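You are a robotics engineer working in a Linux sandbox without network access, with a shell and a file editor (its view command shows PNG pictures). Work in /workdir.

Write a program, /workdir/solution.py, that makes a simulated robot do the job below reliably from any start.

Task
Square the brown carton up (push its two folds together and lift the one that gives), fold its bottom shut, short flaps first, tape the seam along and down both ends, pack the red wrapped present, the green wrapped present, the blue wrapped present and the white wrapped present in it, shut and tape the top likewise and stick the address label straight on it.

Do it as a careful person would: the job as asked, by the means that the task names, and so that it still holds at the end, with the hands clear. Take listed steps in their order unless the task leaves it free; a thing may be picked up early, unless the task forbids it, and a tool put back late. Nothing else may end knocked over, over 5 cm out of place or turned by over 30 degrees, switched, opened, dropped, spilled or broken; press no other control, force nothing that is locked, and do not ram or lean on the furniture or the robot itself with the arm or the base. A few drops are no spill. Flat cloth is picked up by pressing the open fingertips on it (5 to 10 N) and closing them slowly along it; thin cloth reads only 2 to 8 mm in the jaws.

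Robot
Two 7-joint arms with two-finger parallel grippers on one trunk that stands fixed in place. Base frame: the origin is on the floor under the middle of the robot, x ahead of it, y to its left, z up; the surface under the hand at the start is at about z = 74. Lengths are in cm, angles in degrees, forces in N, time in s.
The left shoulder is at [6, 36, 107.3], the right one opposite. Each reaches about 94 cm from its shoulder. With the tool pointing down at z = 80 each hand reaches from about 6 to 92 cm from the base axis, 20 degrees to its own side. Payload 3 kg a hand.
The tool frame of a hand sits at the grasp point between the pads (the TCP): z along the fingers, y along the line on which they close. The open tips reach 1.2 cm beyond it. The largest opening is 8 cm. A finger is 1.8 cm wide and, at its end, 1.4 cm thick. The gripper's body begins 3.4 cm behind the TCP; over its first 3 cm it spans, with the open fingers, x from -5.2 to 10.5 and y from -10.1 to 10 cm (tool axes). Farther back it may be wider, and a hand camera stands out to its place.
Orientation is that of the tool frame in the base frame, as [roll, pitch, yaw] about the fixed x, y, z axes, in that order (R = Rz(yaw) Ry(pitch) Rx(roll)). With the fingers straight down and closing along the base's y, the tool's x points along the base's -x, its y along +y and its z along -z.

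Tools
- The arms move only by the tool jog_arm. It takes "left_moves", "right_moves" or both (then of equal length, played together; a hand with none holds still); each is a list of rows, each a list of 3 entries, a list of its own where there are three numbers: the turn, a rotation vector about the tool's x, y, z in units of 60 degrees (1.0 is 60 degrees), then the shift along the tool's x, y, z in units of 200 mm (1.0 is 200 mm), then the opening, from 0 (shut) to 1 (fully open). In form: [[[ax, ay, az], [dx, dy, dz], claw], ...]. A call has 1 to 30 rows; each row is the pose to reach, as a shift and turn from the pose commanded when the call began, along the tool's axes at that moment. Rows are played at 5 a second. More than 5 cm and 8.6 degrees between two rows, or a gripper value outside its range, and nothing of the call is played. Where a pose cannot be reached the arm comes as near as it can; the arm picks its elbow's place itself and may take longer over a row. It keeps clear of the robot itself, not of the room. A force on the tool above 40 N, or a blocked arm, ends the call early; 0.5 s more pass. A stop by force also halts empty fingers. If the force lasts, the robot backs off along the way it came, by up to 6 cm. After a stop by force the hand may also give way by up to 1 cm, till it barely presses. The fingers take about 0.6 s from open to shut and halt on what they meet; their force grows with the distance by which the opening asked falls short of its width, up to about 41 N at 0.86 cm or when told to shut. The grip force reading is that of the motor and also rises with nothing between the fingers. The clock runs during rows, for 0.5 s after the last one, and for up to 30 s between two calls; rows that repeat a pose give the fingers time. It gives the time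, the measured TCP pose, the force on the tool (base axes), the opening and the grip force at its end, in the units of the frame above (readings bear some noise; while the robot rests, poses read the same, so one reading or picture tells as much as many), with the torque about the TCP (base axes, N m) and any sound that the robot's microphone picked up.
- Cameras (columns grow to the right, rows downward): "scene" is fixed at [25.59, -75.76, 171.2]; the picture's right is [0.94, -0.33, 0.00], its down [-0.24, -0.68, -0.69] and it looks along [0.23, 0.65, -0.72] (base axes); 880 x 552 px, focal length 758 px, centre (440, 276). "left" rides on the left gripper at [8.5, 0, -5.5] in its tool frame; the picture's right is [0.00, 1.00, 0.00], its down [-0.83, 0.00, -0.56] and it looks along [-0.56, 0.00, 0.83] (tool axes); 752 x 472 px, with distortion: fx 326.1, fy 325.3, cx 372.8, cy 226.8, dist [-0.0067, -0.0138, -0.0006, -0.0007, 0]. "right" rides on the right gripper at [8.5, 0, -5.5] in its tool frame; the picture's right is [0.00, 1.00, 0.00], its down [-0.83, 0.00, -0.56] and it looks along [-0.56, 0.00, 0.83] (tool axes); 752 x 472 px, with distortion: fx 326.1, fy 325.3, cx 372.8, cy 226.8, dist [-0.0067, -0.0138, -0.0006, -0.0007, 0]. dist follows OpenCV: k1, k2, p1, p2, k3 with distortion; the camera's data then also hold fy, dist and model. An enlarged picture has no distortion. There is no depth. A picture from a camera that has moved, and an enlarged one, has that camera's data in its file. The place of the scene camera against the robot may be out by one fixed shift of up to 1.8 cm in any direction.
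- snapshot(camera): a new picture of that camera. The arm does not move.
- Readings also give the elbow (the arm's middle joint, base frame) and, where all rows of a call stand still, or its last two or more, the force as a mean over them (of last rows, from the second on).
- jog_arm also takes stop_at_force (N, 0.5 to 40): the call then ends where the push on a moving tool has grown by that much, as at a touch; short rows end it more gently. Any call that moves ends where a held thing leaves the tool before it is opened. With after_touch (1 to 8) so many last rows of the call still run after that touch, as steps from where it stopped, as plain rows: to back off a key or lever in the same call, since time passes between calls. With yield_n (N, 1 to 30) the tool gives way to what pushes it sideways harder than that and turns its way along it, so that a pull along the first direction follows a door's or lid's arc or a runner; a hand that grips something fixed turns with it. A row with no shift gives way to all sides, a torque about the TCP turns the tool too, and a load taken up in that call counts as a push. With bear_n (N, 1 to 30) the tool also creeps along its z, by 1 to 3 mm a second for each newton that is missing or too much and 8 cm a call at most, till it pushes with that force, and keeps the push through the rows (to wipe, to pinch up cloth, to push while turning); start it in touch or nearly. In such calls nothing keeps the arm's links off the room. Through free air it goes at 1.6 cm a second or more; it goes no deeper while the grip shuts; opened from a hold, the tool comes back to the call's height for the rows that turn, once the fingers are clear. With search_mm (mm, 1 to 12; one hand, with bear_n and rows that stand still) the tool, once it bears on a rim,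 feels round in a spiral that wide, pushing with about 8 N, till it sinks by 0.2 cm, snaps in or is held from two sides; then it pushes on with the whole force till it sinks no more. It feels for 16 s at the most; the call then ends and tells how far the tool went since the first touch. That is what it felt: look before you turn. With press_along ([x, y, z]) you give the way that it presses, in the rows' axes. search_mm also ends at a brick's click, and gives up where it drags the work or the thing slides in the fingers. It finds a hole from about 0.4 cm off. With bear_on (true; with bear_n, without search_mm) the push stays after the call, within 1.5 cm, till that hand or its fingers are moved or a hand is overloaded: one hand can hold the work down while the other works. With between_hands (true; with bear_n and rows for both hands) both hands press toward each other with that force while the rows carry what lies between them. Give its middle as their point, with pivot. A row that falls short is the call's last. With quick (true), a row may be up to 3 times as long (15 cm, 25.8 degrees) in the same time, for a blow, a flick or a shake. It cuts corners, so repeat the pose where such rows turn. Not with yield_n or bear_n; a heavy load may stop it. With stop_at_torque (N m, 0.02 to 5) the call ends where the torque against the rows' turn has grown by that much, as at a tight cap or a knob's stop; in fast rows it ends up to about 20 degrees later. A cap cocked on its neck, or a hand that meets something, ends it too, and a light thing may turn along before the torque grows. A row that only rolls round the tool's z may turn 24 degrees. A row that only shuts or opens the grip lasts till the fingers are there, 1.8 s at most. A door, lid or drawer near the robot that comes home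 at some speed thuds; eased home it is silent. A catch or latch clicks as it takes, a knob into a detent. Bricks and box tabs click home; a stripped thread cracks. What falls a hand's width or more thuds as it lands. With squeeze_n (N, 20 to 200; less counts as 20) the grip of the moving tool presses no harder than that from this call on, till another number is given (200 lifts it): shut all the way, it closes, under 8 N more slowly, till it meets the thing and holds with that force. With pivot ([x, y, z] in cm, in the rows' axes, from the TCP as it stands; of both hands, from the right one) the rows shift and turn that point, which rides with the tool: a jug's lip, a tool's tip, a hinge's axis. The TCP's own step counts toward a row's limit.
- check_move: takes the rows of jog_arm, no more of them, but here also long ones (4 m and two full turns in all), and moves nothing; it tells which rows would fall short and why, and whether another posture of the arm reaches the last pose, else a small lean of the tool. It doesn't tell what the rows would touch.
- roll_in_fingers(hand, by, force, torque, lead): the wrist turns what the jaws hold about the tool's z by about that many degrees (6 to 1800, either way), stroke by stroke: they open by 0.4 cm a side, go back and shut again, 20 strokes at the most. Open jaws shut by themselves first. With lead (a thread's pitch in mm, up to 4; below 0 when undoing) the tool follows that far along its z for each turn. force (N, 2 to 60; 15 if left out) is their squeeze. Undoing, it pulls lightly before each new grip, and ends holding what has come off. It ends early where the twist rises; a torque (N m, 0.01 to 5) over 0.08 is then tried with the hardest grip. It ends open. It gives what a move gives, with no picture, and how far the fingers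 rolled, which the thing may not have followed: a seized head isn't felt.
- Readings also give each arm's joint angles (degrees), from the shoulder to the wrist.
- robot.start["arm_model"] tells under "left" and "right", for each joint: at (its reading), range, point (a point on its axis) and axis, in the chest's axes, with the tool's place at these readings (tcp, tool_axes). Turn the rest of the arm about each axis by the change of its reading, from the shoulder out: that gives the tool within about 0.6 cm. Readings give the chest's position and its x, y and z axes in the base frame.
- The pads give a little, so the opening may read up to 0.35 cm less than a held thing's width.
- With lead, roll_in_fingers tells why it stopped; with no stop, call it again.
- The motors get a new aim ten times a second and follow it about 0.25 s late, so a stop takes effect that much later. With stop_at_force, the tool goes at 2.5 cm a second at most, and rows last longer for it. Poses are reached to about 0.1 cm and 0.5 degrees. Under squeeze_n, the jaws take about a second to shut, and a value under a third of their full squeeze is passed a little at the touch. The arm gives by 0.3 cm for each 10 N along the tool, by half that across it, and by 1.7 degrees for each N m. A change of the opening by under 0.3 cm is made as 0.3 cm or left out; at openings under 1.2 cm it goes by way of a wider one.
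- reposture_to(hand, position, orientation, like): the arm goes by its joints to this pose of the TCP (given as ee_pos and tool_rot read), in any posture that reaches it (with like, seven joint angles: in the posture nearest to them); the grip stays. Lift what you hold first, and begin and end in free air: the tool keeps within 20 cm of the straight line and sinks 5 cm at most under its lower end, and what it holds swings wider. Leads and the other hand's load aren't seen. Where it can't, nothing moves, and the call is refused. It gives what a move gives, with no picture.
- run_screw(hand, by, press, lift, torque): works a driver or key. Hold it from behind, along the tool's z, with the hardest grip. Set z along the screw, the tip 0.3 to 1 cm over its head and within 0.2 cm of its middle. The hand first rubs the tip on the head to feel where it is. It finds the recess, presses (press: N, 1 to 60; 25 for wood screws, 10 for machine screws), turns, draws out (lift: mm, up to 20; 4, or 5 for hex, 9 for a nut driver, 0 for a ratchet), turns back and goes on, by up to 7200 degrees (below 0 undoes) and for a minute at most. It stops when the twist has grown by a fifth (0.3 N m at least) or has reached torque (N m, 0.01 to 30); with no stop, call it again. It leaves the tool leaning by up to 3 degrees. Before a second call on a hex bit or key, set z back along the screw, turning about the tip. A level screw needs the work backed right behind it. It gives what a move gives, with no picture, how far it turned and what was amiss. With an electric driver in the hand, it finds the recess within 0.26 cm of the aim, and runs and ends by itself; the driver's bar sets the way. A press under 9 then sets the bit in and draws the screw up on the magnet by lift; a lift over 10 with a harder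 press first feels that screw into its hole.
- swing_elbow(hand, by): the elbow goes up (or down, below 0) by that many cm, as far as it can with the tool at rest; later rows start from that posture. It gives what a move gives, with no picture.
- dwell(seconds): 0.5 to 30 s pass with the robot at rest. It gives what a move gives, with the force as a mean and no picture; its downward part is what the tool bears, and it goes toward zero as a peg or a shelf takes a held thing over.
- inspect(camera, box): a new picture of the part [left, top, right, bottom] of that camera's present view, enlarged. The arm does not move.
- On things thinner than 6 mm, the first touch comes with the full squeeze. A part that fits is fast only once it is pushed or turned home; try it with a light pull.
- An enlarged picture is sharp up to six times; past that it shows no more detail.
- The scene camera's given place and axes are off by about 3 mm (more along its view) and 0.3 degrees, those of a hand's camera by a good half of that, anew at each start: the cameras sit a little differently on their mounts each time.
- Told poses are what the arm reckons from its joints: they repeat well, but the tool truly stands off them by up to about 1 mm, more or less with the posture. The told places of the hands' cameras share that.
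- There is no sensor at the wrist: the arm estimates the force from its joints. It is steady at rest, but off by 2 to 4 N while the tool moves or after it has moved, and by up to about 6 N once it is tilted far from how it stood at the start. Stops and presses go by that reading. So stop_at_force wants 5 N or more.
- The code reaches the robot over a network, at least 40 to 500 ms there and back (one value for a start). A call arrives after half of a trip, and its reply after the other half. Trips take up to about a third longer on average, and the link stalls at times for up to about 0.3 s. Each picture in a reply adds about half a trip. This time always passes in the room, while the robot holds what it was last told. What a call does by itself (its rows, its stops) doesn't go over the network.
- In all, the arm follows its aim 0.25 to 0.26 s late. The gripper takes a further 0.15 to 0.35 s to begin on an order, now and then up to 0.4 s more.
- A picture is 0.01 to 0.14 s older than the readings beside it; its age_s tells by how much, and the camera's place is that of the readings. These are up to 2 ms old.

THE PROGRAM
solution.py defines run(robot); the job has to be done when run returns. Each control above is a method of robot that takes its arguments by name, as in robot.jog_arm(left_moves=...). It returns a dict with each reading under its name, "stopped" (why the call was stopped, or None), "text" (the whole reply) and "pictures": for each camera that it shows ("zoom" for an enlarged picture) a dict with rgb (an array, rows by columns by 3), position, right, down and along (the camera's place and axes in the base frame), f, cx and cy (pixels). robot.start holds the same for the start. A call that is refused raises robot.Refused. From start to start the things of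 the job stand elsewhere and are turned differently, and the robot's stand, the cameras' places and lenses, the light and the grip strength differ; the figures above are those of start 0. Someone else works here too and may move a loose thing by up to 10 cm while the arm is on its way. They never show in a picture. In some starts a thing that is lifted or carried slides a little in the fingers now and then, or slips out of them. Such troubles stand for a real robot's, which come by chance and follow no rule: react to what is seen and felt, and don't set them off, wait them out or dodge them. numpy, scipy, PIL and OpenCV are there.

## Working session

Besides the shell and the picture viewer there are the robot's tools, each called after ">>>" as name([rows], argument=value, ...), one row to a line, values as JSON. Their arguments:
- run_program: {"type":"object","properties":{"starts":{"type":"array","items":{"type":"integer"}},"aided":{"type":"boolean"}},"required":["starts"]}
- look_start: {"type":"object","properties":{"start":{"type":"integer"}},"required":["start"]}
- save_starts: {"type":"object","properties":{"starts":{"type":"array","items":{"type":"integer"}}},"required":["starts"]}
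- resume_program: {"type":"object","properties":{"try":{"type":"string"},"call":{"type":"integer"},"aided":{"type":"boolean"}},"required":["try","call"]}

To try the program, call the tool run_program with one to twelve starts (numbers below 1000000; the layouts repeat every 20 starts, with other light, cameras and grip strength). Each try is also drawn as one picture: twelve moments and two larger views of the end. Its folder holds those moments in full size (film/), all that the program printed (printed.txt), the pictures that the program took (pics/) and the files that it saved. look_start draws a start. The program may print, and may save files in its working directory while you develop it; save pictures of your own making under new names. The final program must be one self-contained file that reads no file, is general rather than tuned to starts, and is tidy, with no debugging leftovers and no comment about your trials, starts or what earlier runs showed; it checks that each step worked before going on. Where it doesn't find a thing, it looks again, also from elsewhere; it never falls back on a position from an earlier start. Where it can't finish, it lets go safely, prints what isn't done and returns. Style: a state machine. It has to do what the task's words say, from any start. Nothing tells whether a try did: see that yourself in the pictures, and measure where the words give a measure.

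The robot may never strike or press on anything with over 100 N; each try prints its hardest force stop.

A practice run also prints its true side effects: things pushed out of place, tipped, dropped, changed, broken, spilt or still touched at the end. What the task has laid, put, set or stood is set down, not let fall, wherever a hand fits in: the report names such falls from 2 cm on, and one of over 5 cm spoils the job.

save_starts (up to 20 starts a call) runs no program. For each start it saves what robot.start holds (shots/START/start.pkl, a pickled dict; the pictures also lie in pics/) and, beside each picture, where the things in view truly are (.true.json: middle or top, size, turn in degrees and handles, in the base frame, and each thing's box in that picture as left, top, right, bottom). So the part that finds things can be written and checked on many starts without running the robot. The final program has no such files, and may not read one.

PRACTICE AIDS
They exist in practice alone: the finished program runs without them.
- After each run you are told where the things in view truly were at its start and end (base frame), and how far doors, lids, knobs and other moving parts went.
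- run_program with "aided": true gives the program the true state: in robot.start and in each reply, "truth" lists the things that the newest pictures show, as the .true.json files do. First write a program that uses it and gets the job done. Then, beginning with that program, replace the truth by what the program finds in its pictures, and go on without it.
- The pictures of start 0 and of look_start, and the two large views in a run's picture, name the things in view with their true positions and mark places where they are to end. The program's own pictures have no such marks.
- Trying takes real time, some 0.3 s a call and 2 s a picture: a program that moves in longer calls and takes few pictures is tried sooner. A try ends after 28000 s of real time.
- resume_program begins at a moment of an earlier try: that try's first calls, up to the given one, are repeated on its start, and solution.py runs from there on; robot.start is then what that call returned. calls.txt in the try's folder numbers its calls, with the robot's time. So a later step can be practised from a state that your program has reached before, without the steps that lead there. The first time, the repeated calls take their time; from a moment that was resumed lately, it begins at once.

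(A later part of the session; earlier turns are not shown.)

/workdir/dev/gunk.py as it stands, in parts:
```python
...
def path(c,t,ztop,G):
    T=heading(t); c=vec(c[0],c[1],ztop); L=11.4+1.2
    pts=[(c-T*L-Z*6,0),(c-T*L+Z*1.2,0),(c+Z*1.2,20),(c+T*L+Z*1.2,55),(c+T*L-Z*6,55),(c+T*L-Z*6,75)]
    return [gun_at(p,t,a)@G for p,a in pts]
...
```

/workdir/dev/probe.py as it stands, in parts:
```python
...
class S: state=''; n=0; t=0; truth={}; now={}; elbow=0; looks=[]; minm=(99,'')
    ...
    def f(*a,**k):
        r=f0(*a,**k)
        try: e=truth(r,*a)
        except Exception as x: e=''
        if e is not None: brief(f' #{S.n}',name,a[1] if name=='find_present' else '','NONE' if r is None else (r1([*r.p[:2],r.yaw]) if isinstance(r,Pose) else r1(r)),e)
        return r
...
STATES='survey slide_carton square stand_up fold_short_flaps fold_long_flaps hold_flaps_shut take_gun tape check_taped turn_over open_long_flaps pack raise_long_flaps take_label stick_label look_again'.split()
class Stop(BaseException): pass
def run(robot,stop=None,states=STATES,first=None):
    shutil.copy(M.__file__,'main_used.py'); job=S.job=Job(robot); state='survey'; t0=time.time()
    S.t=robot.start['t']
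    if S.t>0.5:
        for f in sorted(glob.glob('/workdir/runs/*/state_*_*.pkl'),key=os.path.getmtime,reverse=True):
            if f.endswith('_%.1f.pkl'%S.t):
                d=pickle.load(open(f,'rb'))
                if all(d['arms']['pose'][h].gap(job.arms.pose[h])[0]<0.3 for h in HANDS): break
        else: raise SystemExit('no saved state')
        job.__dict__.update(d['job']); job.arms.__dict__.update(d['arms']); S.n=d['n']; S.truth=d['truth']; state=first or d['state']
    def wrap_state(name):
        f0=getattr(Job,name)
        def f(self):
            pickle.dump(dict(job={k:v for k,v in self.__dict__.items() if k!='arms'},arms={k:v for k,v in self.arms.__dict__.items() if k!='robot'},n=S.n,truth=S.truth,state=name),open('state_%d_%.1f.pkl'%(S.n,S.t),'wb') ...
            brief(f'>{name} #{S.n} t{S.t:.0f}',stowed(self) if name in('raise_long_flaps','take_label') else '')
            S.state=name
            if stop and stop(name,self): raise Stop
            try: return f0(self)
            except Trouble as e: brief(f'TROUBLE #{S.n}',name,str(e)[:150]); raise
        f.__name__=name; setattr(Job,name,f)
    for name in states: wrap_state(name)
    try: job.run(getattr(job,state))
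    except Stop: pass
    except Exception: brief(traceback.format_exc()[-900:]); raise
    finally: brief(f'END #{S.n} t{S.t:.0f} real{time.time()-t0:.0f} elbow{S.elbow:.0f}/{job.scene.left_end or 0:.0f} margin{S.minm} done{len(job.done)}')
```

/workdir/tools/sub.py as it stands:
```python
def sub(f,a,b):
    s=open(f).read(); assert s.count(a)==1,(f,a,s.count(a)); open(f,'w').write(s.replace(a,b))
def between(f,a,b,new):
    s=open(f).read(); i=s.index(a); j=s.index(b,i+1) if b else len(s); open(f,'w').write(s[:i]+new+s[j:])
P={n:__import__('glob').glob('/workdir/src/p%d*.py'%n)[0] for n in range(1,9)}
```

>>> resume_program(try="runs/048_start3", call=78, aided=true)

```text
start 3: the program crashed; ended at 163 s after 0 calls; force stops 0; side effects: parcel back bottom is still touched; parcel front bottom is still touched; picture: runs/051_start3/film.png
truly, at the start (base frame, cm): brown carton middle [68.6, 6.0, 74.2], turned -87.0 degrees; wrapped present middle [55.0, 27.5, 76.5], turned 93.0 degrees; brown carton inside top [64.2, 5.8, 81.8], turned -87.0 degrees; wrapped present middle [55.1, 37.5, 76.7], turned 86.0 degrees; wrapped present middle [63.4, 27.4, 76.2], turned 88.0 degrees; wrapped present middle [63.5, 37.4, 76.4], turned 95.0 degrees; address label middle [83.7, 26.4, 81.5], turned -79.0 degrees; present board middle [59.3, 32.4, 74.4], turned 90.0 degrees; brown carton back bottom flap middle [60.4, -9.4, 75.1], turned to 0.0 degrees (shut 90.0, open 0.0); brown carton right bottom flap middle [61.0, -12.9, 74.4], turned to -0.0 degrees (shut 90.0, open 0.0); brown carton back wall middle [69.3, -9.0, 75.1], turned to 178.0 degrees (shut 90.0, open 0.0); brown carton right wall middle [69.5, -12.5, 74.4], turned to 2.0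 degrees (shut 90.0, open 0.0); brown carton front bottom flap middle [59.7, 5.6, 74.2], turned to 0.0 degrees (shut 90.0, open 0.0); brown carton left bottom flap middle [60.0, 9.1, 74.8], turned to 0.0 degrees (shut 90.0, open 0.0); brown carton left wall middle [68.5, 9.5, 74.8], turned to 2.0 degrees (shut 90.0, open 0.0); brown carton back top flap middle [78.2, -8.5, 75.1], turned to 0.0 degrees (shut 90.0, open 0.0)
truly, at the end (base frame, cm): brown carton middle [60.5, 8.2, 86.6], turned -179.0 degrees; wrapped present middle [55.0, 27.5, 76.5], turned 93.0 degrees; brown carton inside top [60.7, 0.5, 91.1], turned -179.0 degrees; wrapped present middle [55.1, 37.5, 76.7], turned 86.0 degrees; wrapped present middle [63.4, 27.4, 76.2], turned 88.0 degrees; wrapped present middle [63.5, 37.4, 76.4], turned 95.0 degrees; address label middle [83.7, 26.4, 81.5], turned -79.0 degrees; brown carton right bottom flap middle [53.0, 0.2, 91.3], turned to 89.7 degrees (shut 90.0, open 0.0); brown carton back bottom flap middle [60.1, -3.4, 91.8], turned to 88.9 degrees (shut 90.0, open 0.0); brown carton front bottom flap middle [60.6, 4.4, 91.8], turned to 88.8 degrees (shut 90.0, open 0.0); brown carton right wall middle [49.2, 0.3, 86.6], turned to 87.4 degrees (shut 90.0, open 0.0); brown carton back wall middle [60.2, -7.2, 86.6], turned to 92.6 degrees (shut 90.0, open 0.0); brown carton left bottom flap middle [67.7, 0.8, 91.3], turned to 89.7 degrees (shut 90.0, open 0.0); brown carton right top flap middle [49.2, 0.3, 78.2], turned to 0.7 degrees (shut 90.0, open 0.0); brown carton front top flap middle [60.5, 8.1, 77.8], turned to 1.1 degrees (shut 90.0, open 0.0); brown carton back top flap middle [60.2, -7.2, 77.8], turned to 0.6 degrees (shut 90.0, open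 0.0)
truly, parts that move: brown carton back bottom flap turns from 90 (shut) to 0 (open) degrees: 0 at the start, -11.5 to 90.3 on the way, 88.9 at the end; brown carton right bottom flap turns from 90 (shut) to 0 (open) degrees: -0 at the start, -0 to 116.7 on the way, 89.7 at the end; brown carton back wall turns from 90 (shut) to 0 (open) degrees: 178 at the start, 45 to 178 on the way, 92.6 at the end; brown carton right wall turns from 90 (shut) to 0 (open) degrees: 2 at the start, 2 to 135 on the way, 87.4 at the end; brown carton front bottom flap turns from 90 (shut) to 0 (open) degrees: 0 at the start, -3.6 to 90.3 on the way, 88.8 at the end; brown carton left bottom flap turns from 90 (shut) to 0 (open) degrees: 0 at the start, 0 to 120.3 on the way, 89.7 at the end; brown carton left wall turns from 90 (shut) to 0 (open) degrees: 2 at the start, 2 to 135 on the way, 87.5 at the end; brown carton back top flap turns from 90 (shut) to 0 (open) degrees: 0 at the start, -0.1 to 1.1 on the way, 0.6 at the end
no saved state
```

```bash
cd /workdir; cat runs/051_start3/log.txt | sed "s/'name.*'yaw/yaw/; s/ q\[.*\]//" | cut -c1-200
```

```text
(no output)
```

```bash
cd /workdir; python3 - <<'E'
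import sys; sys.path.insert(0,'tools')
from sub import *
sub('/workdir/dev/probe.py',"if f.endswith('_%.1f.pkl'%S.t):","if abs(float(f[:-4].split('_')[-1])-S.t)<1.5 and (not SOURCE or SOURCE in f):")
sub('/workdir/dev/probe.py',"class Stop(","SOURCE=None\nclass Stop(")
E
ls runs/048_start3/state*
```

```text
runs/048_start3/state_0_0.0.pkl
runs/048_start3/state_15_26.1.pkl
runs/048_start3/state_26_57.9.pkl
runs/048_start3/state_42_86.3.pkl
runs/048_start3/state_51_106.8.pkl
runs/048_start3/state_6_7.6.pkl
runs/048_start3/state_74_154.7.pkl
runs/048_start3/state_78_162.4.pkl
runs/048_start3/state_84_177.0.pkl
runs/048_start3/state_94_208.2.pkl
```

>>> resume_program(try="runs/048_start3", call=78, aided=true)

```text
start 3: the program ran to its end; ended at 197 s after 23 calls; force stops 0; side effects: parcel back bottom is still touched; parcel front bottom is still touched; parcel gun is still touched; picture: runs/052_start3/film.png
truly, at the start (base frame, cm): brown carton middle [68.6, 6.0, 74.2], turned -87.0 degrees; wrapped present middle [55.0, 27.5, 76.5], turned 93.0 degrees; brown carton inside top [64.2, 5.8, 81.8], turned -87.0 degrees; wrapped present middle [55.1, 37.5, 76.7], turned 86.0 degrees; wrapped present middle [63.4, 27.4, 76.2], turned 88.0 degrees; wrapped present middle [63.5, 37.4, 76.4], turned 95.0 degrees; address label middle [83.7, 26.4, 81.5], turned -79.0 degrees; present board middle [59.3, 32.4, 74.4], turned 90.0 degrees; brown carton back bottom flap middle [60.4, -9.4, 75.1], turned to 0.0 degrees (shut 90.0, open 0.0); brown carton right bottom flap middle [61.0, -12.9, 74.4], turned to -0.0 degrees (shut 90.0, open 0.0); brown carton back wall middle [69.3, -9.0, 75.1], turned to 178.0 degrees (shut 90.0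, open 0.0); brown carton right wall middle [69.5, -12.5, 74.4], turned to 2.0 degrees (shut 90.0, open 0.0); brown carton front bottom flap middle [59.7, 5.6, 74.2], turned to 0.0 degrees (shut 90.0, open 0.0); brown carton left bottom flap middle [60.0, 9.1, 74.8], turned to 0.0 degrees (shut 90.0, open 0.0); brown carton left wall middle [68.5, 9.5, 74.8], turned to 2.0 degrees (shut 90.0, open 0.0); brown carton back top flap middle [78.2, -8.5, 75.1], turned to 0.0 degrees (shut 90.0, open 0.0)
truly, at the end (base frame, cm): brown carton middle [60.5, 8.2, 86.6], turned -179.0 degrees; wrapped present middle [55.0, 27.5, 76.5], turned 93.0 degrees; brown carton inside top [60.6, 0.5, 91.1], turned -179.0 degrees; wrapped present middle [63.4, 27.4, 76.2], turned 88.0 degrees; wrapped present middle [63.5, 37.4, 76.4], turned 95.0 degrees; address label middle [83.7, 26.4, 81.5], turned -79.0 degrees; brown carton right bottom flap middle [52.9, 0.2, 91.3], turned to 89.7 degrees (shut 90.0, open 0.0); red tape gun middle [77.0, 0.9, 105.6], turned -12.0 degrees; brown carton back bottom flap middle [60.1, -3.3, 91.7], turned to 89.9 degrees (shut 90.0, open 0.0); brown carton front bottom flap middle [60.6, 4.4, 91.7], turned to 90.0 degrees (shut 90.0, open 0.0); brown carton right wall middle [49.1, 0.3, 86.6], turned to 87.4 degrees (shut 90.0, open 0.0); brown carton back wall middle [60.1, -7.2, 86.6], turned to 92.6 degrees (shut 90.0, open 0.0); brown carton left bottom flap middle [67.7, 0.8, 91.3], turned to 89.7 degrees (shut 90.0, open 0.0); brown carton right top flap middle [49.2, 0.3, 78.2], turned to 0.7 degrees (shut 90.0, open 0.0); brown carton back top flap middle [60.1, -7.1, 77.8], turned to 0.3 degrees (shut 90.0, open 0.0); brown carton left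 wall middle [71.5, 0.7, 86.6], turned to 87.4 degrees (shut 90.0, open 0.0)
truly, parts that move: brown carton back bottom flap turns from 90 (shut) to 0 (open) degrees: 0 at the start, 0 to 89.9 on the way, 89.9 at the end; brown carton right bottom flap turns from 90 (shut) to 0 (open) degrees: -0 at the start, -0 to 89.7 on the way, 89.7 at the end; brown carton back wall turns from 90 (shut) to 0 (open) degrees: 178 at the start, 92.6 to 178 on the way, 92.6 at the end; brown carton right wall turns from 90 (shut) to 0 (open) degrees: 2 at the start, 2 to 87.4 on the way, 87.4 at the end; brown carton front bottom flap turns from 90 (shut) to 0 (open) degrees: 0 at the start, 0 to 90 on the way, 90 at the end; brown carton left bottom flap turns from 90 (shut) to 0 (open) degrees: 0 at the start, 0 to 89.7 on the way, 89.7 at the end; brown carton left wall turns from 90 (shut) to 0 (open) degrees: 2 at the start, 2 to 87.4 on the way, 87.4 at the end; brown carton back top flap turns from 90 (shut) to 0 (open) degrees: 0 at the start, 0 to 0.6 on the way, 0.3 at the end
```

```bash
cd /workdir; cat runs/052_start3/log.txt | sed "s/'name.*'yaw/yaw/; s/ q\[.*\]//" | cut -c1-200
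```

```text
== >take_gun #78 t162 
#79 t167  take_gun:1240 | r[64.7,-33.2,93.0] F[0,0,-2] o7.96 g0
#80 snapshot right take_gun:1241
#81 t169  take_gun:1248 | r[65.7,-33.4,82.0] F[1,0,-1] o5.98 g0
#82 t171  take_gun:1249 | r[65.8,-33.3,77.4] F[0,2,-1] o5.98 g0
#83 t172  take_gun:1250 | r[65.8,-33.4,77.0] F[0,1,1] o5.98 g0
#84 t173  take_gun:1251 | r[65.7,-33.4,77.0] F[1,1,0] o2.2 g23
#85 t177  take_gun:1253 | r[65.7,-33.4,115.3] F[1,-2,-5] o2.2 g23
== >tape #85 t177 
#86 snapshot scene see:5 tape:9
{yaw': -6.0, 'tilt': 0, 'foot_top_z': [112.2, 118.2], 'handles': [[60.3, -32.9, 115.3]]}
in hand [-9.3,-1.8,-0.0] [0.0,-0.1,-0.0]
#87 t183  tape:12 roller[14.62,0.07,8.0]FK[1,0,-4]M[0.1,0.21,0.08] | r[77.9,0.8,118.0] F[1,0,-4] o2.2 g23
#88 t185  tape:13 roller[13.98,0.0,-4.95]FK[0,0,-5]M[0.04,0.22,-0.03] | r[77.4,0.8,105.0] F[0,0,-5] o2.2 g23
#89 snapshot scene see:5 tape:13
{yaw': -96.0, 'tilt': 90, 'foot_top_z': [85.7, 116.5], 'handles': [[77.4, 1.0, 110.5]]}
in hand [-9.4,-1.8,-0.2] [-0.0,-0.1,-0.2]
#90 t187  tape:14 roller[13.19,-0.05,-4.9]FK[2,0,-6]M[0.34,0.1,0.21] | r[76.6,0.8,105.0] F[2,0,-6] o2.2 g23
#91 t188  tape:14 roller[12.92,-0.06,-4.99]FK[1,-1,-6]M[0.24,0.11,0.13] | r[76.4,0.8,105.0] F[1,-1,-6] o2.2 g24
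#92 t188  tape:14 roller[12.82,-0.09,-5.01]FK[3,-1,-6]M[0.29,-0.16,0.15] | r[76.1,0.8,105.0] F[3,-1,-6] o2.2 g23
#93 t189  tape:14 roller[12.74,-0.11,-4.93]FK[5,-1,-5]M[0.23,-0.37,0.12] | r[75.8,0.7,105.1] F[5,0,-5] o2.2 g23
#94 t190  tape:14 roller[12.58,-0.13,-4.97]FK[6,0,-4]M[0.23,-0.5,0.11] | r[75.6,0.7,105.0] F[6,0,-4] o2.2 g23 heard:rip
#95 t191  tape:14 roller[12.37,-0.15,-5.0]FK[6,1,-5]M[0.28,-0.63,0.12] | r[75.4,0.7,105.0] F[6,1,-5] o2.23 g24
#96 t192  tape:14 roller[12.04,-0.11,-5.01]FK[5,0,-5]M[0.16,-0.63,-0.01] | r[75.0,0.7,105.0] F[5,0,-5] o2.27 g23
#97 t193  tape:14 roller[11.69,-0.09,-4.96]FK[5,0,-5]M[0.31,-0.72,-0.01] | r[74.7,0.7,105.1] F[5,0,-5] o2.3 g23
#98 t194  tape:14 roller[11.42,-0.13,-5.03]FK[6,-1,-5]M[0.4,-0.7,0.03] | r[74.4,0.7,105.0] F[6,-1,-5] o2.34 g23
#99 snapshot scene see:5 tape:15
{yaw': -7.0, 'tilt': 89, 'foot_top_z': [85.3, 117.2], 'handles': [[73.8, 0.9, 110.4]]}
in hand [-9.3,-2.2,-0.2] [-0.0,0.2,-0.1]
#100 t196  tape:16 roller[11.73,-0.04,-0.48]FK[3,1,-5]M[0.02,-0.11,-0.07] | r[75.0,0.8,109.5] F[2,1,-5] o2.3 g23
#101 snapshot scene see:5 tape:16
{yaw': -12.0, 'tilt': 89, 'foot_top_z': [89.9, 121.4], 'handles': [[74.7, 1.0, 114.8]]}
in hand [-9.2,-2.0,-0.2] [0.0,0.2,-0.1]
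== END #101 t196 real106 elbow29/59 margin(32, 'rJ6#82') done2
```

```bash
cd /workdir; ls; ls runs | tail -20; wc -l src/*.py dev/*.py
```

```text
dev
pics
runs
shots
solution.py
src
start0
tools
view
044_start10
044_start17
045_start10
045_start17
045_start3
045_start5
046_start10
046_start3
046_start5
047_start10
047_start3
047_start5
048_start10
048_start17
048_start3
048_start5
049_start3
050_start3
051_start3
052_start3
   129 src/p1_geom.py
   165 src/p2_vision.py
   189 src/p3_things.py
   103 src/p4_carton.py
   151 src/p5_poses.py
   102 src/p6_scene.py
   126 src/p7_arms.py
   535 src/p8_job.py
    34 dev/cam.py
    62 dev/data.py
    18 dev/exp.py
    30 dev/gap.py
    26 dev/gunk.py
   182 dev/job.py
    33 dev/kin.py
   129 dev/lib.py
  1500 dev/main.py
    10 dev/plot.py
   131 dev/probe.py
  3655 total
```

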